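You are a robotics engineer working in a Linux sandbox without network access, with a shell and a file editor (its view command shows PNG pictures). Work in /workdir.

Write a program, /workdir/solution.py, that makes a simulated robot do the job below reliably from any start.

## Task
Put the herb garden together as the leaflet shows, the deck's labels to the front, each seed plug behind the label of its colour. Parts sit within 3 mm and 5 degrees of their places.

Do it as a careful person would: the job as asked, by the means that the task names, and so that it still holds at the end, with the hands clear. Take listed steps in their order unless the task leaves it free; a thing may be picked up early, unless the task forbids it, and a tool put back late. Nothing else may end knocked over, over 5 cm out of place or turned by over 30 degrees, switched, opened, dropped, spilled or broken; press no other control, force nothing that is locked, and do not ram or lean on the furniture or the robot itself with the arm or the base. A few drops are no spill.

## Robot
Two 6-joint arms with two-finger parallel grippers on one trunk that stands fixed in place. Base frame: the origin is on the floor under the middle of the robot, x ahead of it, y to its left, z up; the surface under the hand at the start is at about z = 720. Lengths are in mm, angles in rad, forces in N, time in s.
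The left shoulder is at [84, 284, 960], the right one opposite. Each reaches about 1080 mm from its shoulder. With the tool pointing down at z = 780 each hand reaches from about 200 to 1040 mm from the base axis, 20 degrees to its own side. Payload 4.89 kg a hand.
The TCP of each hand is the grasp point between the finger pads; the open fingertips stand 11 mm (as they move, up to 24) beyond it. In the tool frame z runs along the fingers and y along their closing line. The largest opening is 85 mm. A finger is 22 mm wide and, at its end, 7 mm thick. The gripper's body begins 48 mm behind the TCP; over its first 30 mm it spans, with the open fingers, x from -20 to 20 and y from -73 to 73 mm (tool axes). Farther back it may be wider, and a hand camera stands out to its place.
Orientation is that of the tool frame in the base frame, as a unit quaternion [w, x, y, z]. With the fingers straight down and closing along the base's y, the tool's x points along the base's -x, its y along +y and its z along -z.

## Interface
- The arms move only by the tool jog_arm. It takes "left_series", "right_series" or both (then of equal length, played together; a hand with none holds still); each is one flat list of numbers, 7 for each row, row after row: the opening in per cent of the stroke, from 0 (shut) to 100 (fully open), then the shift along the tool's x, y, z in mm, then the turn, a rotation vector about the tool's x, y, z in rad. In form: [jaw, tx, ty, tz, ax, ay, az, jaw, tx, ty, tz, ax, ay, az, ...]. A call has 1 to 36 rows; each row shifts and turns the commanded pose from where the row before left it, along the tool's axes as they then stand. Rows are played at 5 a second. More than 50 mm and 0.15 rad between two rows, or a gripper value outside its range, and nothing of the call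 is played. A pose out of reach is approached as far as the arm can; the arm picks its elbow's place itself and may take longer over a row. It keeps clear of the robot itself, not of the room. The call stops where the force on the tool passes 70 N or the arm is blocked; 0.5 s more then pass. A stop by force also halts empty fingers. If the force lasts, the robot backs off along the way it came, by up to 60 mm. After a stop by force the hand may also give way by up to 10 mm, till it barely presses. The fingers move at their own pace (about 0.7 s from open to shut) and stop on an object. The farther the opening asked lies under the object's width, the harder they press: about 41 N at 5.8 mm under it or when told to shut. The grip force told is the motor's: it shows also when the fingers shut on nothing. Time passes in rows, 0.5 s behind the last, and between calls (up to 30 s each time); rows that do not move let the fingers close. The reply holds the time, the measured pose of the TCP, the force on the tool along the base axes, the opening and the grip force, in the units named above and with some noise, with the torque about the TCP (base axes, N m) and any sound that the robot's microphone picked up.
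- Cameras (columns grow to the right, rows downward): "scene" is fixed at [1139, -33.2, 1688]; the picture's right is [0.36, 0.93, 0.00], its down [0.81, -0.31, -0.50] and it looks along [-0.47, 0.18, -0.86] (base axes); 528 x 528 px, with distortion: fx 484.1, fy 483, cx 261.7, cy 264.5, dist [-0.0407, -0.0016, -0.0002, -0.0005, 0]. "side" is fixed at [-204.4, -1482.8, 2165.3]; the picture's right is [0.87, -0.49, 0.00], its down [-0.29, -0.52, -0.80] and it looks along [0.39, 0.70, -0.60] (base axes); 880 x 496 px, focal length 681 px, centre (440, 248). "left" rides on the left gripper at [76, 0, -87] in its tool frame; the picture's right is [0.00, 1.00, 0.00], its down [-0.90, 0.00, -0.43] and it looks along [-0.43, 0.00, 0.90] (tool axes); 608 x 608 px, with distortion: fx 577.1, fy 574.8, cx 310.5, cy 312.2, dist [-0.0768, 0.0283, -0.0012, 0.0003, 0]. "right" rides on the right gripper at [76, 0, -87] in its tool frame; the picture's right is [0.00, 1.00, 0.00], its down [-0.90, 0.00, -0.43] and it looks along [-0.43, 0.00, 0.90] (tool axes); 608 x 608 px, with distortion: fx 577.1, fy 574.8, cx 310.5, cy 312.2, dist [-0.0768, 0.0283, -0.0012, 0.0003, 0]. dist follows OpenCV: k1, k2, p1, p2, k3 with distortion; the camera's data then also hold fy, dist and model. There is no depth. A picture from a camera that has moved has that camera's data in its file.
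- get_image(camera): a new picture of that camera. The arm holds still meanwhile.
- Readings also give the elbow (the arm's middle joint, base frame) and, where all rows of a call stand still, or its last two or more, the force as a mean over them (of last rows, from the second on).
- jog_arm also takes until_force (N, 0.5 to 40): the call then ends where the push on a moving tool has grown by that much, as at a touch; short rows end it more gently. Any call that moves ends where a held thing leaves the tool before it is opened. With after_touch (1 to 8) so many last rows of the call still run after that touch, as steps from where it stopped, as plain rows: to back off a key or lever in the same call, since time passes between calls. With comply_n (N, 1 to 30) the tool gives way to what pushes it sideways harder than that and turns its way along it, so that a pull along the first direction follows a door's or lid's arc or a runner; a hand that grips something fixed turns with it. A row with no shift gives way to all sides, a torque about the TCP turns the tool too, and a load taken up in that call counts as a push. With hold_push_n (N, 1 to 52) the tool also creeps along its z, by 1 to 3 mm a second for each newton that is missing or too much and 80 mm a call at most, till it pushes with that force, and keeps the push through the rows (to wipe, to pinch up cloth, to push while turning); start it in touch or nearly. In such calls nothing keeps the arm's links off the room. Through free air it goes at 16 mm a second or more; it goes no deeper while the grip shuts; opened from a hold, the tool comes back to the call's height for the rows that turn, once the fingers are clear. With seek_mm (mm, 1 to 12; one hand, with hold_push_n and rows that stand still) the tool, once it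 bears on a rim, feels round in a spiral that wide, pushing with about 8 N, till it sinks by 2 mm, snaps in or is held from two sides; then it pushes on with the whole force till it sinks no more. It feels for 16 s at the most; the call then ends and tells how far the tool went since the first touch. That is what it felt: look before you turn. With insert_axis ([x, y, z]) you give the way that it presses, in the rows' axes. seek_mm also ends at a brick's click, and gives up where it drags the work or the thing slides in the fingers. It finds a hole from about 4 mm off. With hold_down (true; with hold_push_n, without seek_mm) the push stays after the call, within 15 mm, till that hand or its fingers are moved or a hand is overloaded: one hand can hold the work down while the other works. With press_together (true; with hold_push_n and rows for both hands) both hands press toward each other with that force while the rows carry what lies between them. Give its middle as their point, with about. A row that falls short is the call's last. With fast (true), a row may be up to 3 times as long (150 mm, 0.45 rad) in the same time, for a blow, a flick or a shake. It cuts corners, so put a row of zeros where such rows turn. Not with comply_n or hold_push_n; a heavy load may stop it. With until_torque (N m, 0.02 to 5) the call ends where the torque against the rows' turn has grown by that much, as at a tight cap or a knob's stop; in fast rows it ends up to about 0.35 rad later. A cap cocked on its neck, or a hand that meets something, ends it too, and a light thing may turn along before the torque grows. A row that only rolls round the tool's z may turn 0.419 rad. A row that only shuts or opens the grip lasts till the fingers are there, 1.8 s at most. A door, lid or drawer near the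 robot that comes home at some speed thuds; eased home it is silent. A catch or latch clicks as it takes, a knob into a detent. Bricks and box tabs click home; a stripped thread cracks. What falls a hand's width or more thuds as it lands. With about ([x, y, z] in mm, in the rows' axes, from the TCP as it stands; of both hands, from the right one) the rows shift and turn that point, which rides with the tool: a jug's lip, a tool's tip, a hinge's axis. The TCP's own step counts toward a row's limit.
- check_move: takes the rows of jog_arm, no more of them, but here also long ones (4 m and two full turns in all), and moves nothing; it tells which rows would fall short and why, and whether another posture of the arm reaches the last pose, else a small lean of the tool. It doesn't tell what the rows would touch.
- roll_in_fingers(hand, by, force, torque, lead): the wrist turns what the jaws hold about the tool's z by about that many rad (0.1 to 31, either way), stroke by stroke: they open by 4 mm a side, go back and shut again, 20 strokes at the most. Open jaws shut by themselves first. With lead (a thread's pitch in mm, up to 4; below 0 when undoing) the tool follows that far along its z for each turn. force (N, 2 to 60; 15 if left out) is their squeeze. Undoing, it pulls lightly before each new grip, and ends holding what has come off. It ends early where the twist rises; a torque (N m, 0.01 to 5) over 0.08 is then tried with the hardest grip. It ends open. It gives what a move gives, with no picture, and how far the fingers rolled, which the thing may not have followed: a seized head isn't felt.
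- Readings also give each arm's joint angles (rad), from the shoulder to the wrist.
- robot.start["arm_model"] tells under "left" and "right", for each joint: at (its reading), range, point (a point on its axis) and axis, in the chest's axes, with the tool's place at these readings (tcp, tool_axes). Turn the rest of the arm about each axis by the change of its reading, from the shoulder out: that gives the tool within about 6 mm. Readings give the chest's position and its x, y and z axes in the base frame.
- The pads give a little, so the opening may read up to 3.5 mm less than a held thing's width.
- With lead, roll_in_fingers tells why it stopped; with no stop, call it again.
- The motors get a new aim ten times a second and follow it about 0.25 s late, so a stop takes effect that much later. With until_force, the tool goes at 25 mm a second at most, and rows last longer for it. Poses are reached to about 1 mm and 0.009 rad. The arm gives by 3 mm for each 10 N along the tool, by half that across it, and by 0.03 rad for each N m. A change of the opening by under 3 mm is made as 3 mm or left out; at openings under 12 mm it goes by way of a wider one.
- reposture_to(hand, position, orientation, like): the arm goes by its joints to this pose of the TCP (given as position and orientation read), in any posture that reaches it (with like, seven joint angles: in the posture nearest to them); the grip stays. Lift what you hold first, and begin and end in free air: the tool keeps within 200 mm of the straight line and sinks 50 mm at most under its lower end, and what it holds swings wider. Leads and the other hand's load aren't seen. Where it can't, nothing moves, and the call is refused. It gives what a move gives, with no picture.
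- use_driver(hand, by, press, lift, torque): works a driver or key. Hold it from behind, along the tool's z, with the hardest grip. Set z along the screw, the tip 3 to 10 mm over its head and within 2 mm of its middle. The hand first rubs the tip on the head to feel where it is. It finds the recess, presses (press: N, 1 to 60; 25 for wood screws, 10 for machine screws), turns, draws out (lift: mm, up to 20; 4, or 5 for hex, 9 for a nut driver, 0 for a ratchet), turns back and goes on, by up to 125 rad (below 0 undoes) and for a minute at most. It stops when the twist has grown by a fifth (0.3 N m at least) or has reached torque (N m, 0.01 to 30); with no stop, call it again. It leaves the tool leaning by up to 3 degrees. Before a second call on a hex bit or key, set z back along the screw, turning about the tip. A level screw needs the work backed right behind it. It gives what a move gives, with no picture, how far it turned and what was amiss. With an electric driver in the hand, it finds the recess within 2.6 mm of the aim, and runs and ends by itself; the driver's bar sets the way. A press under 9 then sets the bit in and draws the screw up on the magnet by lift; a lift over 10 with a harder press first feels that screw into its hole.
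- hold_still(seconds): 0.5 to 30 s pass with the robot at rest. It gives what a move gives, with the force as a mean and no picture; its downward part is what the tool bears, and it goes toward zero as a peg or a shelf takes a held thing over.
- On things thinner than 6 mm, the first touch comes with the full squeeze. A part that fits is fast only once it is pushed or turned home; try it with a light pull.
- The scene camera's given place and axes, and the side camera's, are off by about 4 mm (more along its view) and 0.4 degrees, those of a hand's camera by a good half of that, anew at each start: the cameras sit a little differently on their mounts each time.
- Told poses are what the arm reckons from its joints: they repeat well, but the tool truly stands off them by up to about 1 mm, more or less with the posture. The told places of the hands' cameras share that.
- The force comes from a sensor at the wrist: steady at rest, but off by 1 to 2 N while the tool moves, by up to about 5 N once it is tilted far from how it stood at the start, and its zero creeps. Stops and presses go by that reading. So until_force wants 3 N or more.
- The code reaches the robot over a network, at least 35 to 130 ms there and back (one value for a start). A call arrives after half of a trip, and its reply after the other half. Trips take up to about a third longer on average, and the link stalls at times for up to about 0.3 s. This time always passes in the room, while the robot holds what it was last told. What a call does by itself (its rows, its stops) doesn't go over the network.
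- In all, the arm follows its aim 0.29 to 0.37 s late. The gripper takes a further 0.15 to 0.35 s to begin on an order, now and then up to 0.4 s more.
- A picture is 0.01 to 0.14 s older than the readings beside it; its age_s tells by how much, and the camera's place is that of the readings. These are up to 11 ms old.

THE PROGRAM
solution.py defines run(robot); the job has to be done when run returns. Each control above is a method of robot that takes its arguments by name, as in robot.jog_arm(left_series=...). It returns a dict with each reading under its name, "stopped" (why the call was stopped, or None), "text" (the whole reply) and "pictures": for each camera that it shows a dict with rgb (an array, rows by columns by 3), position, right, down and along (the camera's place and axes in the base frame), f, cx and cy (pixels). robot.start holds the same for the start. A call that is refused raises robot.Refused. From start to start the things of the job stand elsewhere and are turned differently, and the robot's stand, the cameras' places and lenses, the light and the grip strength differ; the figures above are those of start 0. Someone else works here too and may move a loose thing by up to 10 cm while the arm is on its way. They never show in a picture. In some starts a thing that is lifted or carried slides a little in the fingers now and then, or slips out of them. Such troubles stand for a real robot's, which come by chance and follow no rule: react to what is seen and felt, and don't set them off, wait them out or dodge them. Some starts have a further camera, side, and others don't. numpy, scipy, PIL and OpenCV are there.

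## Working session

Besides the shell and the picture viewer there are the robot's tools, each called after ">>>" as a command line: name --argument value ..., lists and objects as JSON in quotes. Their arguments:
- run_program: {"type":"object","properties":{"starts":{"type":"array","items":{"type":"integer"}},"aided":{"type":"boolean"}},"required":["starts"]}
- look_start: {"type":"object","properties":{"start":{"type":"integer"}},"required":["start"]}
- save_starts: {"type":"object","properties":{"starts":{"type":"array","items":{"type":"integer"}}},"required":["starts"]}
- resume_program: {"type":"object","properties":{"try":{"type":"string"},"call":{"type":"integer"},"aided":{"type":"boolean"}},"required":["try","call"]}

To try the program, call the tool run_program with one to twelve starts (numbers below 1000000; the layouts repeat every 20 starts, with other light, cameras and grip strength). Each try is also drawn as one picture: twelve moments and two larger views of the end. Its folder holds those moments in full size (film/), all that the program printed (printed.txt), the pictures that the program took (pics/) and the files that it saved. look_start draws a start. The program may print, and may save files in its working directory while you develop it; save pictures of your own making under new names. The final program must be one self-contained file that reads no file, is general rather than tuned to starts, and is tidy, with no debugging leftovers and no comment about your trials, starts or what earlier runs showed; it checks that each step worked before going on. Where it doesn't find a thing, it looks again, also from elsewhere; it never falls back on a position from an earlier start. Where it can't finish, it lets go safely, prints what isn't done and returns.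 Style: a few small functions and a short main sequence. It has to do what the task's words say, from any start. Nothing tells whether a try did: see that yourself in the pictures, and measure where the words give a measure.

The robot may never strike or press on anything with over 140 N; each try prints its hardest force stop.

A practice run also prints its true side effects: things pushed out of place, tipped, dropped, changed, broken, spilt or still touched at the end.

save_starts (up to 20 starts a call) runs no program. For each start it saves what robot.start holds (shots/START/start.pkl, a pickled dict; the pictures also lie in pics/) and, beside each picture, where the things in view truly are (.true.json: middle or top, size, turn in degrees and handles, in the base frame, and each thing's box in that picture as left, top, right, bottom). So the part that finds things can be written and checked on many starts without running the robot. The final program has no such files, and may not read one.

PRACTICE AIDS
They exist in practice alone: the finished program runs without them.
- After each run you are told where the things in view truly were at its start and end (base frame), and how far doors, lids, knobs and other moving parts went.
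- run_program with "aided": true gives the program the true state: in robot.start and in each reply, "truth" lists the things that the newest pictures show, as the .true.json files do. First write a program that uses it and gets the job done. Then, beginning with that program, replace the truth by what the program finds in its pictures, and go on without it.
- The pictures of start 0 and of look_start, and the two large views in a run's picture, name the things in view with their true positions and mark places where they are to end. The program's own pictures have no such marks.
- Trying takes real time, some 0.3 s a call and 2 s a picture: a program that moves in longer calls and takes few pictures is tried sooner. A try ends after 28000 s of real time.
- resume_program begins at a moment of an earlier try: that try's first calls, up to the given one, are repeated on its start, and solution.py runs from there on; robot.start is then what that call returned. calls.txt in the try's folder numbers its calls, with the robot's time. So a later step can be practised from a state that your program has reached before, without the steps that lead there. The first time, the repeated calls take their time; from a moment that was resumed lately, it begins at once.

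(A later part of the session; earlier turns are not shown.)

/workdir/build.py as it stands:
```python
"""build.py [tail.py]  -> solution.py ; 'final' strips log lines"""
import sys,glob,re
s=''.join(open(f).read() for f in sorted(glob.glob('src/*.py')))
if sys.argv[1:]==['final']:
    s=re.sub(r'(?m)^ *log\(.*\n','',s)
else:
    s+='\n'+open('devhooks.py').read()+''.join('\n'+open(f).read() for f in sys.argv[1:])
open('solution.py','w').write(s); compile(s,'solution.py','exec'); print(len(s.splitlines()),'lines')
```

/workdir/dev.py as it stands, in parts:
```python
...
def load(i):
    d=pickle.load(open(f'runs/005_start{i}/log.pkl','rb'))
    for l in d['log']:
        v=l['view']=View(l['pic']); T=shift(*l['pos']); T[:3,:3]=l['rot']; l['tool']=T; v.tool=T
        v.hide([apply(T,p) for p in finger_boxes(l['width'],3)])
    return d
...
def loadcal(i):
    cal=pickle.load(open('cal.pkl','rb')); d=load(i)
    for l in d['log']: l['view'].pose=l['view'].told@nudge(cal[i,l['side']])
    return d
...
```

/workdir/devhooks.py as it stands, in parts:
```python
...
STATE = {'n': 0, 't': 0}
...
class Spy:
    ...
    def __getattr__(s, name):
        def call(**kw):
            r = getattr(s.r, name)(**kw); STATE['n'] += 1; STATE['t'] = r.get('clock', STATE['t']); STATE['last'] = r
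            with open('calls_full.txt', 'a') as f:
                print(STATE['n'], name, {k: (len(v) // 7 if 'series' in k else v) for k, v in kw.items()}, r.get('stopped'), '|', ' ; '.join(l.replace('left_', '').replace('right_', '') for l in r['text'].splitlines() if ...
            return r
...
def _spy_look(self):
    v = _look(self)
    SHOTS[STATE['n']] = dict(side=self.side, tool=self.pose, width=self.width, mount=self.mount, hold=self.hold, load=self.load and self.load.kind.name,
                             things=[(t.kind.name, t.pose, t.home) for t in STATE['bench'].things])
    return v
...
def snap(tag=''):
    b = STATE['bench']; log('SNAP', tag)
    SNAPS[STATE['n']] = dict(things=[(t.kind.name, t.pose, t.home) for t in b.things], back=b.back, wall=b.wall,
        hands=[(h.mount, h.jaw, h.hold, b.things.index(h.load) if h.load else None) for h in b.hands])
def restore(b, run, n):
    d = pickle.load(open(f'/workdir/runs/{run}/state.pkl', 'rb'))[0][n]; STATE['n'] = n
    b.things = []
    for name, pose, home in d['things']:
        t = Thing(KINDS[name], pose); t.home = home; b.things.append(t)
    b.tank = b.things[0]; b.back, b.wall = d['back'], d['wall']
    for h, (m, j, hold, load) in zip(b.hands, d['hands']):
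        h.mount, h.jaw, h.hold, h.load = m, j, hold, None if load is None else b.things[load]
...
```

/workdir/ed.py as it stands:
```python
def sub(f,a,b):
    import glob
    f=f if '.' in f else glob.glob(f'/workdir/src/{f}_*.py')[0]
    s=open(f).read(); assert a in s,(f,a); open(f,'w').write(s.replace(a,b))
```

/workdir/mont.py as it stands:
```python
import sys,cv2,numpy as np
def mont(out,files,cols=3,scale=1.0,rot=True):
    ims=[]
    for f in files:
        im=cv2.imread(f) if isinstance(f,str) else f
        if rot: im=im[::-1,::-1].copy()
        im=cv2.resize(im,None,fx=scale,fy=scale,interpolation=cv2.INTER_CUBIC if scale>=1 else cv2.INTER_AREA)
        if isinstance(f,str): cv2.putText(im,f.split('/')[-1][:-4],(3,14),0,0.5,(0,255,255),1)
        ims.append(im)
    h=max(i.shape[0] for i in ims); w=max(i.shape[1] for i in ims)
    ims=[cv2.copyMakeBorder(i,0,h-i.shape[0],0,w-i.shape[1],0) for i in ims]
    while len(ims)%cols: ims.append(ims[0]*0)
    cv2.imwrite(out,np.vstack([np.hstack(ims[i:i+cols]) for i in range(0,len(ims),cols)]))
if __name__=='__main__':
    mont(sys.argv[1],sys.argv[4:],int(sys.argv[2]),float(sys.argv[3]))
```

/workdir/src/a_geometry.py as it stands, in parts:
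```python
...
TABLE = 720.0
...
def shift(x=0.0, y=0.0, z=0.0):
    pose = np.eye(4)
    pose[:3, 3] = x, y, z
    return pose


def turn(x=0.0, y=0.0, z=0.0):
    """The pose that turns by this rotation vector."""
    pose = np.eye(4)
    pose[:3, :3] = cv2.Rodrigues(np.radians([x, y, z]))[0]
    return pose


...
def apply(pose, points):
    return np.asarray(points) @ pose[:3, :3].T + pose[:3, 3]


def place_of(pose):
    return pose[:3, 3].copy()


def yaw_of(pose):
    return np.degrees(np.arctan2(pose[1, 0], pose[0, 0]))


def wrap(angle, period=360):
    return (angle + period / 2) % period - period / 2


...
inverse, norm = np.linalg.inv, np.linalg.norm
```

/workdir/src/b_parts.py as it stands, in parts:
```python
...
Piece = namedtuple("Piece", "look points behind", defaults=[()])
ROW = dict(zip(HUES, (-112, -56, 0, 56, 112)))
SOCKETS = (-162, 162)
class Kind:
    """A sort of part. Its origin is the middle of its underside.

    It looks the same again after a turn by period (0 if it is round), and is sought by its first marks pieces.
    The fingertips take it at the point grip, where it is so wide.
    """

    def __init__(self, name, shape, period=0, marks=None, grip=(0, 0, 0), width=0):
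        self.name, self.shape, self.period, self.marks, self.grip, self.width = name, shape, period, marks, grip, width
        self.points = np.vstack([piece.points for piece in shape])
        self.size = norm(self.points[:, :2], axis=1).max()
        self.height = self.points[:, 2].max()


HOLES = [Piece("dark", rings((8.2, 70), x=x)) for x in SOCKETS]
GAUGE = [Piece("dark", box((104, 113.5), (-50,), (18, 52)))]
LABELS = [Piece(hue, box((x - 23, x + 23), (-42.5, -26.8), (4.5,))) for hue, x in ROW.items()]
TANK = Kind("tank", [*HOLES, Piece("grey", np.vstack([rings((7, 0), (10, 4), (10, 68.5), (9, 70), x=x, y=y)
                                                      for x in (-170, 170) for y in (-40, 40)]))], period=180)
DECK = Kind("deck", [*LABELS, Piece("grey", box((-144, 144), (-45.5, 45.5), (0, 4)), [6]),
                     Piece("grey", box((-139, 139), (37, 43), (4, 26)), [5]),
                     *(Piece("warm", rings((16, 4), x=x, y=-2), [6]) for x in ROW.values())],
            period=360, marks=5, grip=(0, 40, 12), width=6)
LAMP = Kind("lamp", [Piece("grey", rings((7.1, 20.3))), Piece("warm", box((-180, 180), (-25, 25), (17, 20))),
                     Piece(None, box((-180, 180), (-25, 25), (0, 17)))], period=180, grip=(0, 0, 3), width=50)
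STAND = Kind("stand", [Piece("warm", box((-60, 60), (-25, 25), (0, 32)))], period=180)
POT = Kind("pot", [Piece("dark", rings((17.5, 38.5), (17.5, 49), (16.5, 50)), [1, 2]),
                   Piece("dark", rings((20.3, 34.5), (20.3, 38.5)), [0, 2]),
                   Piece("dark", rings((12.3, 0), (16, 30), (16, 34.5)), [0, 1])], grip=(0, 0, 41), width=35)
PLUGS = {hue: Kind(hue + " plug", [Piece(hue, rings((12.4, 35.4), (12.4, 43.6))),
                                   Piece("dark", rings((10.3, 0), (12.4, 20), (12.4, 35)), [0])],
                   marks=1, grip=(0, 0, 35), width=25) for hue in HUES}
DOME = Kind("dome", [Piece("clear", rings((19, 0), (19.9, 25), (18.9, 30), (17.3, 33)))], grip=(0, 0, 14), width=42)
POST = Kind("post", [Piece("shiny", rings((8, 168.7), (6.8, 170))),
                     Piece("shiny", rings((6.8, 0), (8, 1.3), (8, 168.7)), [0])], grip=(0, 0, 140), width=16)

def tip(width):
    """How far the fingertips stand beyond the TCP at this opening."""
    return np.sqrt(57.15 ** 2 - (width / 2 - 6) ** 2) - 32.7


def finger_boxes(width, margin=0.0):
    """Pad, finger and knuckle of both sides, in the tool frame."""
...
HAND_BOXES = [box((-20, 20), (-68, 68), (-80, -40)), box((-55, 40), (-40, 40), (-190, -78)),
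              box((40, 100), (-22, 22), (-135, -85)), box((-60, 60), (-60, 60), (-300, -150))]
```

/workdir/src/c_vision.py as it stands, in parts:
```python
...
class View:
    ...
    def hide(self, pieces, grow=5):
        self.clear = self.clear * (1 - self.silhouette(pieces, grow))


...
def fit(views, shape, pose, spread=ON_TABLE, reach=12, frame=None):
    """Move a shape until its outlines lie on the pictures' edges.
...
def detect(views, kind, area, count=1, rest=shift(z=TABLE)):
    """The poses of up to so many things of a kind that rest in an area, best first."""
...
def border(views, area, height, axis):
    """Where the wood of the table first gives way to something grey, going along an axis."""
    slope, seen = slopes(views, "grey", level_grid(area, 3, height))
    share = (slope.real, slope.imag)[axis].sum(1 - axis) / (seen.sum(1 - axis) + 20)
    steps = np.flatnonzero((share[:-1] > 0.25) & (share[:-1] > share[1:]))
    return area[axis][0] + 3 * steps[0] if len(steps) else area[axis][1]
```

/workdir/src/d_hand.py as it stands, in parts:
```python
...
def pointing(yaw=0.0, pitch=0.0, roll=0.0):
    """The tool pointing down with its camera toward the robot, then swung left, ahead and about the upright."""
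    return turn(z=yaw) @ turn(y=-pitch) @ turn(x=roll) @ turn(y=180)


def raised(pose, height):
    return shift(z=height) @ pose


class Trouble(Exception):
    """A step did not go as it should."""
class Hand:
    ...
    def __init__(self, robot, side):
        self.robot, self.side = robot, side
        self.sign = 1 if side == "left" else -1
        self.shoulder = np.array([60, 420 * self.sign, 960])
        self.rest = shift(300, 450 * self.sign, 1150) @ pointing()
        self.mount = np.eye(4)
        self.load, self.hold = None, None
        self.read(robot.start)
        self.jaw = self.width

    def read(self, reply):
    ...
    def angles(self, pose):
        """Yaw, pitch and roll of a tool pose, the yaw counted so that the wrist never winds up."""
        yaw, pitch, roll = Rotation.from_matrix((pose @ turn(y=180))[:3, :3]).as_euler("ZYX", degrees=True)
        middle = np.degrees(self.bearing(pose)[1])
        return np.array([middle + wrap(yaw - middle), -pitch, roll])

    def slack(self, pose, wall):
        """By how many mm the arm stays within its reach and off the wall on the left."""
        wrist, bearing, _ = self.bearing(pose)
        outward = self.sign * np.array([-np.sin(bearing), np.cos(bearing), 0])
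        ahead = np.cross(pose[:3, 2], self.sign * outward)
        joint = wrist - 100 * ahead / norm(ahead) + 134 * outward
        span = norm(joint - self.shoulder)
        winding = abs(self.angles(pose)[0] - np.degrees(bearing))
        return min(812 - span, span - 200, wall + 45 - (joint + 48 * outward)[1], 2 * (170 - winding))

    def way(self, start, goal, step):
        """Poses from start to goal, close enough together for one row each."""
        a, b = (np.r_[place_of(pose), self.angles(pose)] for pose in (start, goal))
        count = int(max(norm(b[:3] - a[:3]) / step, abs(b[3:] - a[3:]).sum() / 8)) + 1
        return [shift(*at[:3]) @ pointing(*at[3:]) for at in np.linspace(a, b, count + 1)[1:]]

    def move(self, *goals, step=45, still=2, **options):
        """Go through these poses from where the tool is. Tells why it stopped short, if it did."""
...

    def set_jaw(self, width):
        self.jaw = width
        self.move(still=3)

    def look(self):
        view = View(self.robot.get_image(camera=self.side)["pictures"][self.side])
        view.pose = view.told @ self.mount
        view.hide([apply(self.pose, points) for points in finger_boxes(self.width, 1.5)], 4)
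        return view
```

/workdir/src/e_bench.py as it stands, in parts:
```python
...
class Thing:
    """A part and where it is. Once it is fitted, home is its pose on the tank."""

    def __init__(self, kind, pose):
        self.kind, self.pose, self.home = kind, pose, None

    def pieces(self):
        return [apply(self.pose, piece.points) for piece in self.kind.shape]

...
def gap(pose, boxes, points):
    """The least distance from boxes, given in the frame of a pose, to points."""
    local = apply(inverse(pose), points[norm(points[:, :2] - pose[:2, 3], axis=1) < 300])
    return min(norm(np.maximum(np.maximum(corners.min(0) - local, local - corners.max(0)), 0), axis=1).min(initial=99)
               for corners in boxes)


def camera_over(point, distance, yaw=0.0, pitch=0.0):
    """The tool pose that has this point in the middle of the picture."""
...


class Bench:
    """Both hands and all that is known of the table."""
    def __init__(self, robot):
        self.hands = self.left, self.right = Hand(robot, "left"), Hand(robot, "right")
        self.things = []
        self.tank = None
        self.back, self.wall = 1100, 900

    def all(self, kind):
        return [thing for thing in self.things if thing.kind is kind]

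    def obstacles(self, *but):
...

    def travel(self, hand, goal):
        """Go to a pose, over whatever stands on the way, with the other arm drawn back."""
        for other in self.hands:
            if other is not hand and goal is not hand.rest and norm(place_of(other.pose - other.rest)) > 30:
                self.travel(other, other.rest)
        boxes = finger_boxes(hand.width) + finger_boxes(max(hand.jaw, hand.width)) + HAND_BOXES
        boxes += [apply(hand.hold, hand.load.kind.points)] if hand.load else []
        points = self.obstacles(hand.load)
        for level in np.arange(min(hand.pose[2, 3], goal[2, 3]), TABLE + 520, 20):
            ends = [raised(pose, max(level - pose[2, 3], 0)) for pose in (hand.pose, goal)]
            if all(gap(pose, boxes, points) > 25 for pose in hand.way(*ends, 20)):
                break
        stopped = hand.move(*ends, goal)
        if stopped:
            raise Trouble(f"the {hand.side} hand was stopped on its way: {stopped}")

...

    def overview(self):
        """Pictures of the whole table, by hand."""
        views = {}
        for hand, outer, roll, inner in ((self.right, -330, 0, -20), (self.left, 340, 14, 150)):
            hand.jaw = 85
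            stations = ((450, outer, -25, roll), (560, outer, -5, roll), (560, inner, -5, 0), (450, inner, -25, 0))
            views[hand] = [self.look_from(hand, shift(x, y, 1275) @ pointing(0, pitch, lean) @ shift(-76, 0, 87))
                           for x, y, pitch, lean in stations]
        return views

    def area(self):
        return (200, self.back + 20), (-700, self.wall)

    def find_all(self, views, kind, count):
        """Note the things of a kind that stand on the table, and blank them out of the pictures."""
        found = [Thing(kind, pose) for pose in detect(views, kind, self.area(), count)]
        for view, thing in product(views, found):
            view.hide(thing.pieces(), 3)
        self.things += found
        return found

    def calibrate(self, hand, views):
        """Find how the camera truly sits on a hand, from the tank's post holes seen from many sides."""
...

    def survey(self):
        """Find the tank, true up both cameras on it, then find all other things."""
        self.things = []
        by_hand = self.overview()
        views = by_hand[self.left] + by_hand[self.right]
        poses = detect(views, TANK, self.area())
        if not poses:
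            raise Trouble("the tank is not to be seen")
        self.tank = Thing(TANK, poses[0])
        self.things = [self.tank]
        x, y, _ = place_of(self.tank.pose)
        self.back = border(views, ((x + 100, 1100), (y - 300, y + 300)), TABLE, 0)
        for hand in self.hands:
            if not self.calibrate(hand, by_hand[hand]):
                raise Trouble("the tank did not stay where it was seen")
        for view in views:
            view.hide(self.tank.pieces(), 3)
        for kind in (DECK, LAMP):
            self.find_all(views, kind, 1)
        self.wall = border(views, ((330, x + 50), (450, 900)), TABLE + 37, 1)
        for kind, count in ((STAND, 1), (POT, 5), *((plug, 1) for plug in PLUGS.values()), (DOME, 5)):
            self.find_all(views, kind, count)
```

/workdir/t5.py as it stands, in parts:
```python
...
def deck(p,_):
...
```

View /workdir/v/a.png

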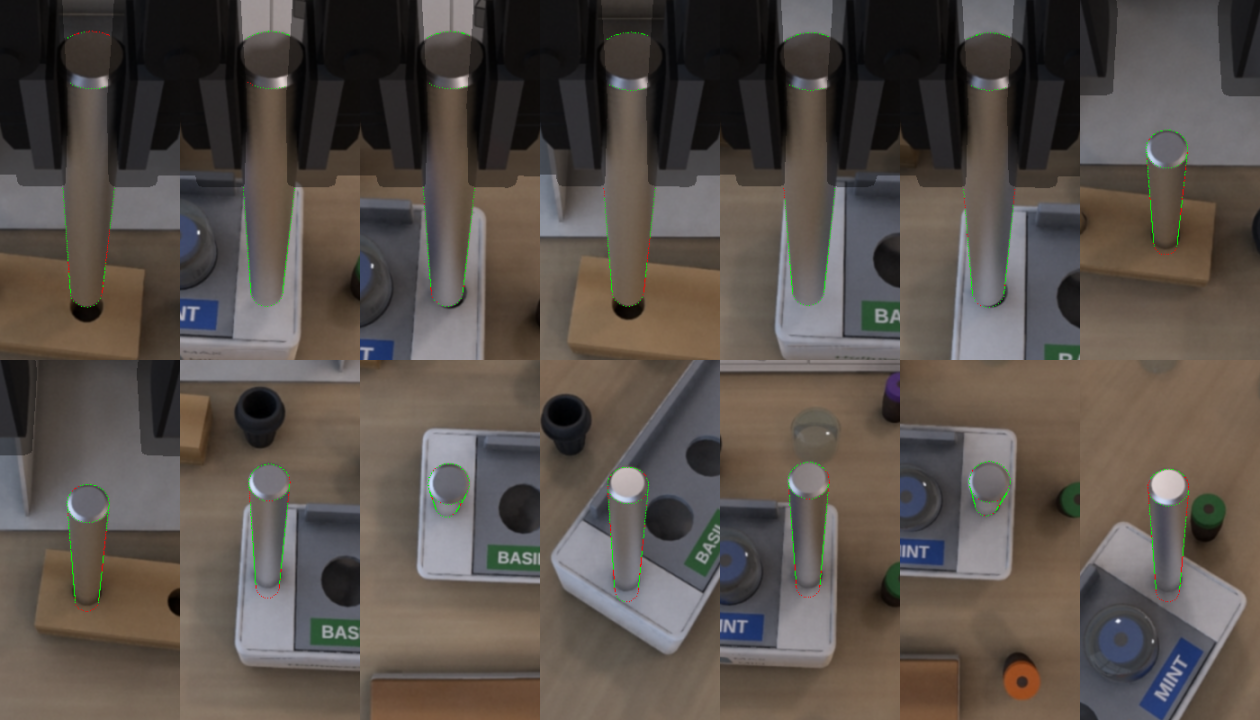

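```bash
cd /workdir && python3 - <<'E'
from ed import sub
sub('b','''    The fingertips take it at the point grip, where it is so wide.
    """

    def __init__(self, name, shape, period=0, marks=None, grip=(0, 0, 0), width=0):
        self.name, self.shape, self.period, self.marks, self.grip, self.width = name, shape, period, marks, grip, width
''','''    The fingertips take it at the point grip, where it is so wide, and it sinks into its seat by depth.
    """

    def __init__(self, name, shape, period=0, marks=None, grip=(0, 0, 0), width=0, depth=0):
        self.name, self.shape, self.period, self.marks = name, shape, period, marks
        self.grip, self.width, self.depth = grip, width, depth
''')
sub('b','width=6)','width=6, depth=7)')
sub('b','(0, 17)))], period=180, grip=(0, 0, 3), width=50)','(0, 17)))],\n            period=180, grip=(0, 0, 3), width=50, depth=12.5)')
sub('b','[0, 1])], grip=(0, 0, 41), width=35)','[0, 1])],\n           grip=(0, 0, 41), width=35, depth=34)')
sub('b','width=25)','width=25, depth=32)')
sub('b','(17.3, 33)))], grip=(0, 0, 14), width=42)','(17.3, 33)))],\n            grip=(0, 0, 14), width=42, depth=23)')
sub('b','[0])], grip=(0, 0, 140), width=16)','''[0])],
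            grip=(0, 0, 140), width=16, depth=31.5)

# The leaflet: each part with its seat on the tank, whose front faces along its -y.
LEAFLET = [(DECK, shift(z=63)),
           *((POT, shift(x, -2, 33)) for x in ROW.values()),
           *((PLUGS[hue], shift(x, -2, 51)) for hue, x in ROW.items()),
           *((DOME, shift(x, -2, 71.5)) for x in ROW.values()),
           *((POST, shift(x, 0, 38.5)) for x in SOCKETS),
           (LAMP, shift(z=196))]
FITTED_LABELS = [Piece(look, points + (0, 0, 63)) for look, points, _ in LABELS]
POST_TOPS = [Piece("shiny", POST.shape[0].points + (x, 0, 38.5)) for x in SOCKETS]''')

sub('e','''    def all(self, kind):
        return [thing for thing in self.things if thing.kind is kind]
''','''    def loose(self, kind):
        return [thing for thing in self.things if thing.kind is kind and thing.home is None]

    def set_tank(self, pose):
        for thing in self.things:
            if thing.home is not None:
                thing.pose = pose @ thing.home
''')
s=open('src/e_bench.py').read()
a=s.index('    def travel'); b=s.index('    def overview')
s=s[:a]+'''    def travel(self, hand, goal, exact=True):
        """Go to a pose, over whatever stands on the way, with the other arm drawn back."""
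        for other in self.hands:
            if other is not hand and goal is not hand.rest and norm(place_of(other.pose - other.rest)) > 30:
                self.travel(other, other.rest)
        boxes = finger_boxes(hand.width) + finger_boxes(max(hand.jaw, hand.width)) + HAND_BOXES
        boxes += [apply(hand.hold, hand.load.kind.points)] if hand.load else []
        points = self.obstacles(hand.load)
        while not exact and gap(goal, boxes, points) < 20:
            goal = raised(goal, 10)
        for level in np.arange(min(hand.pose[2, 3], goal[2, 3]), TABLE + 520, 20):
            ends = [raised(pose, max(level - pose[2, 3], 0)) for pose in (hand.pose, goal)]
            if all(gap(pose, boxes, points) > 25 for pose in hand.way(*ends, 20)):
                break
        hand.go(*ends, goal)

    def look_from(self, hand, pose):
        """Take a picture from a pose, or from as far above it as there is room."""
        self.travel(hand, pose, exact=False)
        return hand.look()

'''+s[b:]
a=s.index('    def survey')
s=s[:a]+'''    def find_front(self):
        """The tank's front is the side with the gauge."""
        pose = self.tank.pose @ turn(z=180 * (yaw_of(self.tank.pose) > 0))
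        views = [self.look_from(self.right, camera_over(apply(pose, (109, -50, 35)), 280, 0, pitch)) for pitch in (0, 20)]
        score = max(fit([view], GAUGE, pose, (2, 2, 0, 0, 0, 0), 6).score for view in views)
        log("front", score)
        self.set_tank(pose @ turn(z=180 * (score < 0.4)))

    def find_tank(self, by_hand):
        """Find the tank. The first time, also true up both cameras on it and find its front."""
        views = by_hand[self.left] + by_hand[self.right]
        poses = detect(views, TANK, self.area())
        if not poses:
            raise Trouble("the tank is not to be seen")
        if self.ready:
            return self.set_tank(poses[0] @ turn(z=180 * (poses[0][:3, 0] @ self.tank.pose[:3, 0] < 0)))
        self.set_tank(poses[0])
        x, y, _ = place_of(self.tank.pose)
        self.back = border(views, ((x + 100, 1100), (y - 300, y + 300)), TABLE, 0)
        if not all(self.calibrate(hand, by_hand[hand]) for hand in self.hands):
            raise Trouble("the tank did not stay where it was seen")
        self.find_front()
        self.ready = True

    def survey(self, kinds, attempt):
        """Look the table over and find the tank and one loose thing for each of these kinds."""
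        by_hand = self.overview(attempt)
        self.find_tank(by_hand)
        views = by_hand[self.left] + by_hand[self.right]
        self.things = [thing for thing in self.things if thing.home is not None]
        for view, thing in product(views, self.things):
            view.hide(thing.pieces(), 3)
        for kind in (DECK, LAMP):
            self.find_all(views, kind, kinds.count(kind))
        self.wall = border(views, ((330, self.tank.pose[0, 3] + 50), (450, 900)), TABLE + 37, 1)
        for stand in self.find_all(views, STAND, 1):
            posts = [fit(views, POST.shape, stand.pose @ shift(x, 0, 4.5), (3, 3, 0, 0, 0, 0), 6) for x in (-30, 30)]
            log("posts", [(round(post.score, 2), post.count) for post in posts])
            self.things += [Thing(POST, post.pose) for post in sorted(posts, key=lambda post: -post.score)[:kinds.count(POST)]]
        for kind in (POT, *PLUGS.values(), DOME):
            self.find_all(views, kind, kinds.count(kind))
        log("borders", self.back, self.wall)
'''
open('src/e_bench.py','w').write(s)
sub('e','''        self.things = []
        self.tank = None
''','''        self.tank = Thing(TANK, np.eye(4), home=np.eye(4))
        self.things = [self.tank]
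        self.ready = False
''')
sub('e','''    def __init__(self, kind, pose):
        self.kind, self.pose, self.home = kind, pose, None''','''    def __init__(self, kind, pose, home=None):
        self.kind, self.pose, self.home = kind, pose, home''')
sub('e','''    def overview(self):
        """Pictures of the whole table, by hand."""
        views = {}
''','''    def overview(self, attempt):
        """Pictures of the whole table, by hand, from other places at each attempt."""
        views = {}
        aside = shift(*[(0, 0, 0), (30, -40, 0), (-50, -20, -20), (50, 20, -40), (0, -70, 20)][attempt % 5])
''')
sub('e','''            views[hand] = [self.look_from(hand, shift(x, y, 1275) @ pointing(0, pitch, lean) @ shift(-76, 0, 87))
                           for x, y, pitch, lean in stations]''','''            cameras = [aside @ shift(x, y, 1275) @ pointing(0, pitch, lean) for x, y, pitch, lean in stations]
            views[hand] = [self.look_from(hand, camera @ shift(-76, 0, 87)) for camera in cameras]''')
sub('e','for pose in detect(views, kind, self.area(), count)]','for pose in detect(views, kind, self.area(), count)] if count else []')

sub('d','''    def set_jaw(self, width):''','''    def go(self, *goals, **options):
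        """The same where nothing should be in the way."""
        stopped = self.move(*goals, **options)
        if stopped:
            raise Trouble(f"the {self.side} hand was stopped on its way: {stopped}")

    def sink(self, goal, heights):
        """Come down toward a pose in stages, each of which corrects the one before."""
        for height in heights:
            self.go(raised(goal, height), until_force=8)

    def set_jaw(self, width):''')
sub('d','self.load, self.hold = None, None','self.load, self.hold, self.source = None, None, None')
E
cat > src/f_work.py <<'E'


# ---------------------------------------------------------------- picking

Plan = namedtuple("Plan", "merit pose")


def best_pose(bench, hand, options, opening, points):
    """Of tool poses, each with its cost, the one that leaves hand and arm the most room on the way down."""
    boxes = finger_boxes(opening) + HAND_BOXES
    best = Plan(-np.inf, None)
    for cost, pose in sorted(options, key=lambda option: option[0]):
        if -cost < best.merit:
            break
        room = min(hand.slack(raised(pose, up), bench.wall) for up in (0, 90))
        room = min(room, *(gap(raised(pose, up), boxes, points) for up in (0, 45, 90))) if room > 0 else 0
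        if room > 1:
            best = max(best, Plan(-cost - max(12 - room, 0) ** 2 / 8, pose), key=lambda plan: plan.merit)
    return best


def plan_grasp(bench, hand, thing, pose=None):
    """The best way to take a thing."""
    kind, pose = thing.kind, thing.pose if pose is None else pose
    yaws = wrap(yaw_of(pose) + np.array([0, 180])) if kind.period else np.arange(-150, 151, 15)
    options = [(abs(yaw + 5 * hand.sign) / 60 + abs(pitch) / 4,
                shift(*apply(pose, kind.grip)) @ pointing(yaw, pitch) @ shift(-pitch / 7, 0, -tip(kind.width)))
               for pitch, yaw in product((0, 15, -15, 30, -30), yaws)]
    return best_pose(bench, hand, options, kind.width + 14, bench.obstacles(thing))


def choose(bench, kind):
    """The hand and the thing of a kind that go best together."""
    def merit(pair):
        hand, thing = pair
        side = hand.sign * (thing.pose[1, 3] + bench.tank.pose[1, 3] / 2)
        return max(plan_grasp(bench, hand, thing).merit, -99) + min(side, 0) / 50 - norm(place_of(hand.pose - thing.pose)) / 300

    if not bench.loose(kind):
        raise Trouble(f"no {kind.name} is to be seen")
    return max(product(bench.hands, bench.loose(kind)), key=merit)


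def see(bench, view, thing, least=0.5):
    """Correct the place of a loose thing by a close picture."""
    kind = thing.kind
    found = fit([view], kind.shape, thing.pose, (30, 30, 0, 0, 0, 20 * bool(kind.period)), 16)
    log("  see", kind.name, place_of(found.pose - thing.pose), found.score, found.count, off_truth(kind, found.pose))
    if found.score < least:
        raise Trouble(f"the {kind.name} is no longer where it was")
    thing.pose = found.pose


def make_room(bench, hand, thing):
    """Slide the deck or the lamp, with the fingertips on it, to where the hand can take it."""
    kind, others = thing.kind, bench.obstacles(thing)
    for length, angle in product((20, 35, 50, 70), (180, 225, 135, 270, 90, 315, 45, 0)):
        slide = length * turn(z=angle)[:3, 0]
        free = all(gap(shift(*slide * share) @ thing.pose, [kind.points], others) > 8 for share in (0.5, 1))
        if free and plan_grasp(bench, hand, thing, shift(*slide) @ thing.pose).merit > -3:
            break
    else:
        return
    spots = [(0, 0, 20)] if kind is LAMP else [(0, -33, 4), (0, 21, 4)]
    options = [(abs(pitch) / 4 + abs(yaw) / 60, shift(*apply(thing.pose, spot)) @ pointing(yaw, pitch) @ shift(-pitch / 7, 0, -tip(85)))
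               for spot, pitch, yaw in product(spots, (0, 15, -15), wrap(yaw_of(thing.pose) + np.array([90, -90])))]
    touch = best_pose(bench, hand, options, 85, others).pose
    log("make room", kind.name, slide, touch)
    if touch is None:
        return
    hand.jaw = 85
    see(bench, bench.look_from(hand, touch @ shift(z=-250)), thing)
    hand.go(raised(touch, 35))
    hand.sink(touch, [6])
    hand.move(raised(touch, -4), step=2, until_force=4)
    hand.move(still=3, hold_push_n=10)
    hand.move(shift(*slide) @ hand.pose, step=5, still=0, hold_push_n=10)
    hand.go(raised(hand.pose, 50))
    thing.pose = shift(*slide) @ thing.pose


def check_hold(hand):
    """See that the part is still in the fingers, and how it sits there."""
    kind = hand.load.kind
    if abs(hand.width - kind.width) > 3:
        raise Trouble(f"the {kind.name} is not in the hand")
    view = hand.look()
    seen = fit([view], kind.shape, hand.load.pose, (2, 1, 2, 0, 3, 0), 16, hand.pose @ shift(z=15))
    log("  hold", inverse(hand.pose) @ seen.pose @ inverse(hand.hold), seen.score, seen.count, hand.width, off_truth(kind, hand.load.pose))
    view.hide(hand.load.pieces(), 8)
    return view


def pick(bench, kind):
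    """Take up a thing of a kind. Tells the hand that holds it."""
    hand, thing = choose(bench, kind)
    if kind in (DECK, LAMP) and plan_grasp(bench, hand, thing).merit < -5:
        make_room(bench, hand, thing)
    merit, grasp = plan_grasp(bench, hand, thing)
    if grasp is None:
        raise Trouble(f"there is no room to take the {kind.name}")
    log("PICK", kind.name, hand.side, place_of(thing.pose), merit, hand.angles(grasp))
    hand.jaw, local = kind.width + 14, inverse(thing.pose) @ grasp
    see(bench, bench.look_from(hand, grasp @ shift(z=-90 - kind.size * bool(kind.period))), thing)
    hand.go(raised(thing.pose @ local, 40))
    hand.sink(thing.pose @ local, (15, 0))
    hand.set_jaw(max(kind.width - 10, 0))
    hand.load, hand.hold, hand.source = thing, inverse(hand.pose) @ thing.pose, hand.pose
    check_hold(hand)
    hand.go(raised(hand.pose, 60), step=20)
    check_hold(hand)
    return hand


def release(hand):
    """Open the fingers a little and draw the hand up."""
    hand.load = None
    hand.set_jaw(min(hand.width + 9, 85))
    hand.move(raised(hand.pose, 80), step=30)


# ---------------------------------------------------------------- fitting

def plan_seat(bench, hand, seat):
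    """The seat, turned as far as the part's shape allows so that the hand has room there."""
    kind = hand.load.kind
    poses = [bench.tank.pose @ seat @ turn(z=spin) @ inverse(hand.hold) for spin in range(0, 360, kind.period or 10)]
    options = [(abs(hand.angles(pose)[0] + 5 * hand.sign) / 30, pose) for pose in poses]
    points = bench.obstacles(hand.load)
    if kind is not DECK:
        points = points[norm(points - place_of(bench.tank.pose @ seat) - (0, 0, 1) * (points - place_of(bench.tank.pose @ seat)), axis=1) > 23]
    merit, pose = best_pose(bench, hand, options, kind.width + 9, points)
    if pose is None:
        raise Trouble(f"there is no room to fit the {kind.name}")
    log("  seat", merit, hand.angles(pose))
    return inverse(bench.tank.pose) @ pose @ hand.hold


def aim(bench, hand, seat):
    """Measure the tank anew, by the marks next to a seat and with the hand that brings the part."""
    kind = hand.load.kind
    marks = {DECK: HOLES, POST: HOLES, LAMP: POST_TOPS}.get(kind, FITTED_LABELS)
    stations = [(-125, -75, 100), (125, -75, 100)] if kind.period else [(30 * (kind is POST), 0, kind.depth + 35)]
    views = []
    for station in stations:
        bench.travel(hand, bench.tank.pose @ shift(*station) @ seat @ inverse(hand.hold), exact=False)
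        views.append(check_hold(hand))
    found = fit(views, marks, bench.tank.pose, (5, 5, 0, 0, 0, 1), 24, shift(*place_of(bench.tank.pose @ seat)))
    log("  aim", inverse(bench.tank.pose) @ found.pose, found.score, found.count, off_truth(TANK, found.pose))
    if found.score < 0.5:
        raise Trouble("the tank is no longer where it was")
    bench.set_tank(found.pose)


def lead_deck(bench, hand):
    """Dip a back corner of the deck into the tank, push it into the tank's corner, and level the deck."""
    def pose(push, height, roll, pitch):
        corner = shift(144 + push, 45.5 + push, height) @ turn(x=-roll, y=pitch)
        return bench.tank.pose @ corner @ shift(-144, -45.5) @ inverse(hand.hold)

    hand.go(pose(-3, 100, 7, 2))
    hand.sink(pose(-3, 66, 7, 2), (18, 9))
    for step in ((-3, 66, 7, 2), (1.5, 66, 7, 2), (1.5, 65.5, 7, 0), (2, 65, 3.5, 0), (2.5, 64.5, 0, 0)):
        stopped = hand.move(pose(*step), step=1.5, until_force=15)
        log("  lead", step, bool(stopped), inverse(pose(*step)) @ hand.pose, hand.force, hand.torque)


def insert(bench, hand, seat):
    """Lower the part until it bears on its seat, feeling round where it catches on the rim."""
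    kind, goal = hand.load.kind, bench.tank.pose @ seat @ inverse(hand.hold)
    if kind is DECK:
        lead_deck(bench, hand)
    else:
        hand.go(raised(goal, kind.depth + 20))
        hand.sink(goal, (kind.depth + 10, kind.depth + 4))
    hand.move(raised(goal, -5), step=2.5, until_force=5)
    log("  insert", place_of(hand.pose - goal), hand.force, hand.torque, hand.width)
    if hand.pose[2, 3] > goal[2, 3] + 2.5 and kind is not DECK:
        stopped = hand.move(still=3, hold_push_n=8, seek_mm=4, insert_axis=(-hand.pose[2, :3]).tolist())
        log("  SEEK", place_of(hand.pose - goal), stopped)
    if hand.pose[2, 3] > goal[2, 3] + 2.5:
        raise Trouble(f"the {kind.name} does not go into its seat")


def place(bench, hand, seat):
    """Fit the part in the hand, let go, and see that it sits."""
    thing = hand.load
    seat = plan_seat(bench, hand, seat)
    aim(bench, hand, seat)
    insert(bench, hand, seat)
    release(hand)
    thing.pose = bench.tank.pose @ seat
    view = bench.look_from(hand, camera_over(place_of(thing.pose), 400)) if thing.kind.period else hand.look()
    found = fit([view], thing.kind.shape[:thing.kind.marks], thing.pose, (0.5, 0.5, 5, 3, 3, 0))
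    log("  after", inverse(thing.pose) @ found.pose, found.score, off_truth(thing.kind, thing.pose))
    thing.home = seat
    log(snap(thing.kind.name))


def let_go(bench, hand):
    """Put what a hand still holds back where it came from."""
    if hand.load and hand.width > hand.jaw + 3:
        hand.move(raised(hand.pose, 50))
        bench.travel(hand, raised(hand.source, 45))
        hand.move(raised(hand.source, -3), until_force=5)
    if hand.pose[2, 3] < TABLE + 300:
        release(hand)
    hand.load = None


def run(robot):
    bench, todo, failures = Bench(robot), list(LEAFLET), 0
    while todo and failures < 3:
        try:
            if failures or not bench.ready:
                bench.survey([kind for kind, _ in todo], failures)
                log(snap("survey"))
            kind, seat = todo[0]
            place(bench, pick(bench, kind), seat)
            todo, failures = todo[1:], 0
        except (Trouble, robot.Refused) as trouble:
            log("TROUBLE", trouble)
            print(f"Trying again: {trouble}")
            failures += 1
            for hand in bench.hands:
                let_go(bench, hand)
    for hand in bench.hands:
        bench.travel(hand, hand.rest)
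    print("Not fitted: " + ", ".join(kind.name for kind, _ in todo) if todo else "The herb garden is put together.")
E
python3 - <<'E'
from ed import sub
sub('devhooks.py',"STATE['last'] = r","STATE['last'] = r; STATE['truth'] = r.get('truth') if name == 'get_image' else STATE.get('truth')")
sub('devhooks.py',"b = STATE['bench']; log('SNAP', tag)","b = STATE['bench']")
sub('devhooks.py',"hands=[(h.mount, h.jaw, h.hold, b.things.index(h.load) if h.load else None) for h in b.hands])","""hands=[(h.mount, h.jaw, h.hold, b.things.index(h.load) if h.load else None) for h in b.hands])
    return 'SNAP ' + tag
def off_truth(kind, pose):
    c = apply(pose, (0, 0, kind.height / 2)); ts = [t for t in STATE.get('truth') or [] if all(w in t['name'] for w in kind.name.split())]
    if not ts: return ''
    t = min(ts, key=lambda t: norm(t['centre'] - c)); return f"truth-me {(t['centre'] - c).round(1)} tilt {t.get('tilt')}" + (f" yaw {wrap(t['yaw'] - yaw_of(pose)):.1f}" if kind.period else '')""")
sub('devhooks.py',"b.tank = b.things[0];","b.tank = b.things[0]; b.ready = True;")
sub('devhooks.py',"things=[(t.kind.name, t.pose, t.home) for t in STATE['bench'].things])","things=[(t.kind.name, t.pose, t.home) for t in STATE['bench'].things], truth=STATE.get('truth'))")
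E
cat > t10.py <<'E'
# offline planner check on the true layouts
from dev import *
class R: pass
W=dict(enumerate([(884,750),(835,711),(706,567),(891,570),(883,615),(781,669),(815,615),(785,666),(832,567),(931,567)]))
for i in range(10):
    r=R(); r.start=pickle.load(open(f'shots/{i}/start.pkl','rb')); b=Bench(r); b.back,b.wall=W[i]
    d=loadcal(i); views=[l['view'] for l in d['log'] if l['tag']=='survey']
    log=lambda *a:None
    import dev; dev.log=log
    t=[x for x in d['truth'] if 'tank' in x['name']][0]; b.set_tank(shift(*t['centre'][:2],720)@turn(z=t['yaw']))
    for v in views: v.hide(b.tank.pieces(),3)
    for k,c in ((DECK,1),(LAMP,1),(STAND,1),(POT,5),*((p,1) for p in PLUGS.values()),(DOME,5)): b.find_all(views,k,c)
    b.things+=[Thing(POST,b.loose(STAND)[0].pose@shift(x,0,4.5)) for x in (-30,30)]
    out=[]; t0=time.time()
    for k,seat in LEAFLET:
        h,t=choose(b,k); m,g=plan_grasp(b,h,t)
        if g is None: out.append(f'{k.name} NONE'); t.home=seat; b.set_tank(b.tank.pose); continue
        h.load,h.hold=t,inverse(g)@t.pose; t.home=plan_seat(b,h,seat); b.set_tank(b.tank.pose); h.load=None; h.pose=t.pose@inverse(h.hold)
        for o in b.hands:
            if o is not h: o.pose=o.rest
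        a=h.angles(g); out.append(f'{k.name[:4]}{h.side[0].upper()}{m:.0f}/{a[0]:.0f},{a[1]:.0f}>{h.angles(h.pose)[0]:.0f}')
    print(i,*out,'%.0fs'%(time.time()-t0))
E
python3 t10.py
```

```text
Traceback (most recent call last):
  File "/workdir/t10.py", line 18, in <module>
    h.load,h.hold=t,inverse(g)@t.pose; t.home=plan_seat(b,h,seat); b.set_tank(b.tank.pose); h.load=None; h.pose=t.pose@inverse(h.hold)
                                              ~~~~~~~~~^^^^^^^^^^
  File "src/f_work.py", line 134, in plan_seat
    raise Trouble(f"there is no room to fit the {kind.name}")
dev.Trouble: there is no room to fit the purple plug
```

```bash
cd /workdir && python3 - <<'E'
from ed import sub
sub('d','812 - span','805 - span')
s=open('src/f_work.py').read()
a=s.index('def plan_grasp'); b=s.index('def see')
s=s[:a]+'''def grasp_at(point, width, yaw, pitch):
    """The tool pose that has the fingertips, so far apart, on both sides of a point."""
    return shift(*point) @ pointing(yaw, pitch) @ shift(-pitch / 7, 0, -tip(width))


def plan_grasp(bench, hand, thing, seat, slide=np.eye(4)):
    """The best way to take a thing, if possible one in which the hand also reaches its seat."""
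    kind, pose = thing.kind, slide @ thing.pose
    yaws = wrap(yaw_of(pose) + np.array([0, 180])) if kind.period else np.arange(-150, 151, 15)
    options = []
    for pitch in (0, 15, -15, 30, -30):
        there = grasp_at(apply(bench.tank.pose @ seat, kind.grip), kind.width, -50 * hand.sign, pitch)
        cost = abs(pitch) / 4 + 7 * (hand.slack(raised(there, 90), bench.wall) < 15)
        options += [(cost + abs(yaw + 5 * hand.sign) / 60, grasp_at(apply(pose, kind.grip), kind.width, yaw, pitch))
                    for yaw in yaws]
    return best_pose(bench, hand, options, kind.width + 14, bench.obstacles(thing))


def choose(bench, kind, seat):
    """The hand and the thing of a kind that go best together."""
    def merit(pair):
        hand, thing = pair
        across = max(-hand.sign * (thing.pose[1, 3] + bench.tank.pose[1, 3]), 0)
        return max(plan_grasp(bench, hand, thing, seat).merit, -99) - across / 200 - norm(place_of(hand.pose - thing.pose)) / 500

    if not bench.loose(kind):
        raise Trouble(f"no {kind.name} is to be seen")
    return max(product(bench.hands, bench.loose(kind)), key=merit)


'''+s[b:]
open('src/f_work.py','w').write(s)
sub('f','def make_room(bench, hand, thing):','def make_room(bench, hand, thing, seat):')
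sub('f','plan_grasp(bench, hand, thing, shift(*slide) @ thing.pose)','plan_grasp(bench, hand, thing, seat, shift(*slide))')
sub('f','def pick(bench, kind):','def pick(bench, kind, seat):')
sub('f','choose(bench, kind)\n','choose(bench, kind, seat)\n')
sub('f','plan_grasp(bench, hand, thing).merit < -5:\n        make_room(bench, hand, thing)','plan_grasp(bench, hand, thing, seat).merit < -5:\n        make_room(bench, hand, thing, seat)')
sub('f','merit, grasp = plan_grasp(bench, hand, thing)','merit, grasp = plan_grasp(bench, hand, thing, seat)')
sub('f','pick(bench, kind), seat','pick(bench, kind, seat), seat')
sub('f','''    points = bench.obstacles(hand.load)
    if kind is not DECK:
        points = points[norm(points - place_of(bench.tank.pose @ seat) - (0, 0, 1) * (points - place_of(bench.tank.pose @ seat)), axis=1) > 23]
    merit, pose = best_pose(bench, hand, options, kind.width + 9, points)
''','''    under = [thing for thing in bench.things if thing.home is not None and norm((thing.home - seat)[:2, 3]) < 1]
    merit, pose = best_pose(bench, hand, options, kind.width + 9, bench.obstacles(hand.load, *under))
''')
sub('t10.py','choose(b,k); m,g=plan_grasp(b,h,t)','choose(b,k,seat); m,g=plan_grasp(b,h,t,seat)')
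sub('t10.py',"h.load,h.hold=t,inverse(g)@t.pose; t.home=plan_seat(b,h,seat);","""h.load,h.hold=t,inverse(g)@t.pose
        try: t.home=plan_seat(b,h,seat)
        except Trouble: t.home=seat; out.append('RELAY')
       """)
E
python3 t10.py; python3 - <<'E'
import json,glob,numpy as np
for i in range(20):
    T={}
    for f in glob.glob(f'shots/{i}/pics/*.true.json')+glob.glob(f'shots/{i}/*.true.json'):
        j=json.load(open(f)); j=j if isinstance(j,list) else [v for v in j.values() if isinstance(v,list)][0]
        for t in j: T[t['name'],tuple(t['centre'])]=t
    print(i,*[f"{t['name'][-4:]}{tuple(map(int,t['centre'][:2]))}{t['yaw']:.0f}" for t in T.values() if t['name'][-4:] in('tank','deck')])
E
```

```text
0 deckL-0/0,-0>-92 potL-0/0,0>-2 potL-0/-0,0>38 potL-0/0,0>-42 potL-0/0,0>-42 potL-2/90,0>-42 greeL-1/60,0>-2 purpL-4/-0,15>-2 yellL-0/0,0>-2 oranL-0/0,0>-2 blueR-0/0,0>8 domeL-0/-0,0>-32 domeL-0/-0,0>-42 domeL-0/0,0>-42 domeR-0/0,0>38 domeR-0/-0,0>38 postL-0/-0,0>-6 postL-0/0,0>-6 lamp NONE 4s
1 deckL-0/-3,0>-92 potL-0/0,0>-2 potL-0/-0,0>38 potL-0/0,0>-42 potL-0/-0,0>-42 potL-0/0,0>-42 greeL-0/-0,0>-2 purpL-0/-0,0>-2 yellL-0/0,0>-2 oranL-0/0,0>-2 blueL-0/0,0>-2 domeL-0/-0,0>-32 domeL-0/0,0>-42 domeR-0/0,0>38 domeR-0/0,0>38 domeR-0/-0,0>38 postL-0/0,0>-3 postL-0/0,0>-3 lamp NONE 3s
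2 deckL-0/-9,0>88 potL-0/0,0>-2 potL-0/0,0>38 potL-0/0,0>-42 potL-0/0,0>-42 potL-0/0,0>-42 greeL-0/-0,0>-2 purpR-0/-0,0>8 yellR-0/0,0>8 oranR-1/75,0>3 blueR-0/-0,0>8 domeR-0/-0,0>28 domeR-0/0,0>38 domeR-0/0,0>38 domeR-0/0,0>38 domeL-0/0,0>38 postL-0/-0,0>-8 postL-1/-0,0>-8 lampL-1/-91,0>-92 3s
3 deckL-4/7,15>-87 potL-0/0,0>3 potL-0/0,0>-37 potL-0/0,0>-37 potL-0/-0,0>-37 potL-0/0,0>-37 greeR-1/45,-0>8 purpR-0/0,0>3 yellR-0/-0,0>3 oranR-0/0,0>3 blueR-0/0,0>3 domeR-0/0,0>-27 domeR-0/-0,0>-37 domeR-0/0,0>-37 domeR-0/0,0>-37 domeR-0/-0,0>-37 postL-0/-0,0>-2 postL-4/0,15>-2 lamp NONE 3s
4 deckL-1/25,0>-91 potL-0/-0,0>-1 potL-0/-0,0>-41 potL-0/-0,0>-41 potL-0/0,0>-41 potL-0/0,0>-41 greeR-0/15,-0>4 purpR-0/-0,0>-1 yellR-0/0,0>9 oranR-0/-0,0>9 blueR-0/-0,0>9 domeR-0/-0,0>-31 domeR-0/0,0>39 domeR-0/0,0>39 domeR-0/0,0>39 domeR-0/-0,0>39 postL-0/-0,0>-5 postL-4/-0,15>-5 lamp NONE 3s
5 deckL-0/5,0>-88 potL-0/-15,-0>-3 potL-0/0,0>-38 potL-0/-0,0>-38 potR-0/0,0>-38 potL-4/30,15>-38 greeL-0/-0,0>-8 purpR-0/0,0>2 yellR-0/0,0>2 oranR-0/-0,0>2 blueR-0/0,0>2 domeR-0/0,0>-28 domeR-0/-0,0>-38 domeR-0/0,0>-38 domeR-0/-0,0>-38 domeL-0/0,0>-38 postL-0/0,0>-0 postL-0/0,0>-0 lamp NONE 3s
6 deckL-0/-10,0>-89 potL-0/0,0>1 potL-0/-0,0>-39 potL-0/0,0>-39 potL-0/-0,0>-39 potL-0/-0,0>41 greeR-0/30,0>1 purpR-0/0,0>1 yellR-0/-0,0>1 oranR-0/-0,0>1 blueR-1/-45,-0>6 domeR-0/0,0>-29 domeR-0/0,0>-39 domeR-0/-0,0>-39 domeR-0/0,0>-39 domeR-0/-0,0>-39 postL-0/-0,0>-8 postL-0/0,0>-8 lamp NONE 3s
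7 deckL-1/-95,0>85 potL-0/0,0>-5 potL-0/-0,0>35 potL-0/-0,0>-45 potL-0/0,0>35 potL-0/0,0>-45 greeL-1/-60,0>-5 purpL-0/0,0>-5 yellR-0/-0,0>5 oranR-0/-0,0>5 blueR-0/-0,0>5 domeR-0/0,0>25 domeR-0/0,0>35 domeR-0/0,0>35 domeR-0/0,0>35 domeR-0/-0,0>35 postL-0/0,0>-5 postL-0/-0,0>-5 lampL-1/76,0>-95 3s
8 deckL-1/-1,0>-91 potL-0/0,0>-1 potL-0/-0,0>-41 potL-0/-0,0>-41 potL-0/0,0>-41 potL-0/0,0>-41 greeR-0/0,0>9 purpR-4/0,15>-1 yellR-0/-0,0>9 oranR-0/-0,0>9 blueR-0/0,0>9 domeR-0/-0,0>-31 domeR-0/0,0>39 domeR-0/0,0>39 domeL-0/-0,0>39 domeL-0/0,0>39 postL-0/-0,0>-9 postL-4/-0,15>-9 lampL-1/78,0>-91 4s
9 deckL-0/-7,0>92 potL-0/-0,0>2 potL-0/0,0>-38 potL-0/0,0>-38 potL-0/-0,0>-38 potL-2/0,0>-38 greeR-4/0,15>2 purpR-0/0,0>2 yellR-0/-0,0>2 oranR-0/-0,0>2 blueR-0/-0,0>2 domeR-0/-0,0>-28 domeR-0/0,0>-38 domeR-0/0,0>-38 domeR-0/0,0>-38 domeR-0/0,0>-38 postL-0/0,0>-1 postL-4/0,15>-1 lampL-3/85,0>-88 4s
0 tank(677, 182)-92 deck(700, 589)0
1 tank(648, 156)-92 deck(649, 549)-3
2 tank(491, -29)-92 deck(519, 434)171
3 tank(704, -26)-87 deck(629, 436)7
4 tank(704, 31)-91 deck(620, 450)25
5 tank(574, 89)-88 deck(577, 480)5
6 tank(618, 20)-89 deck(626, 462)-10
7 tank(544, 64)-95 deck(601, 505)85
8 tank(673, -37)-91 deck(592, 422)-1
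9 tank(748, 15)-88 deck(748, 432)173
10 tank(685, 27)-90 deck(656, 465)9
11 tank(542, 32)-88 deck(569, 487)6
12 tank(634, 130)107 deck(460, 597)-174
13 tank(535, 77)-90 deck(566, 496)-2
14 tank(623, 153)-92 deck(642, 611)-162
15 tank(535, 77)-90 deck(488, 530)-10
16 tank(585, 59)-90 deck(623, 447)1
17 tank(698, 8)-88 deck(599, 436)177
18 tank(677, 121)-91 deck(700, 539)0
19 tank(691, 125)-87 deck(578, 568)-7
```

```bash
cd /workdir && python3 build.py
```

```text
945 lines
```

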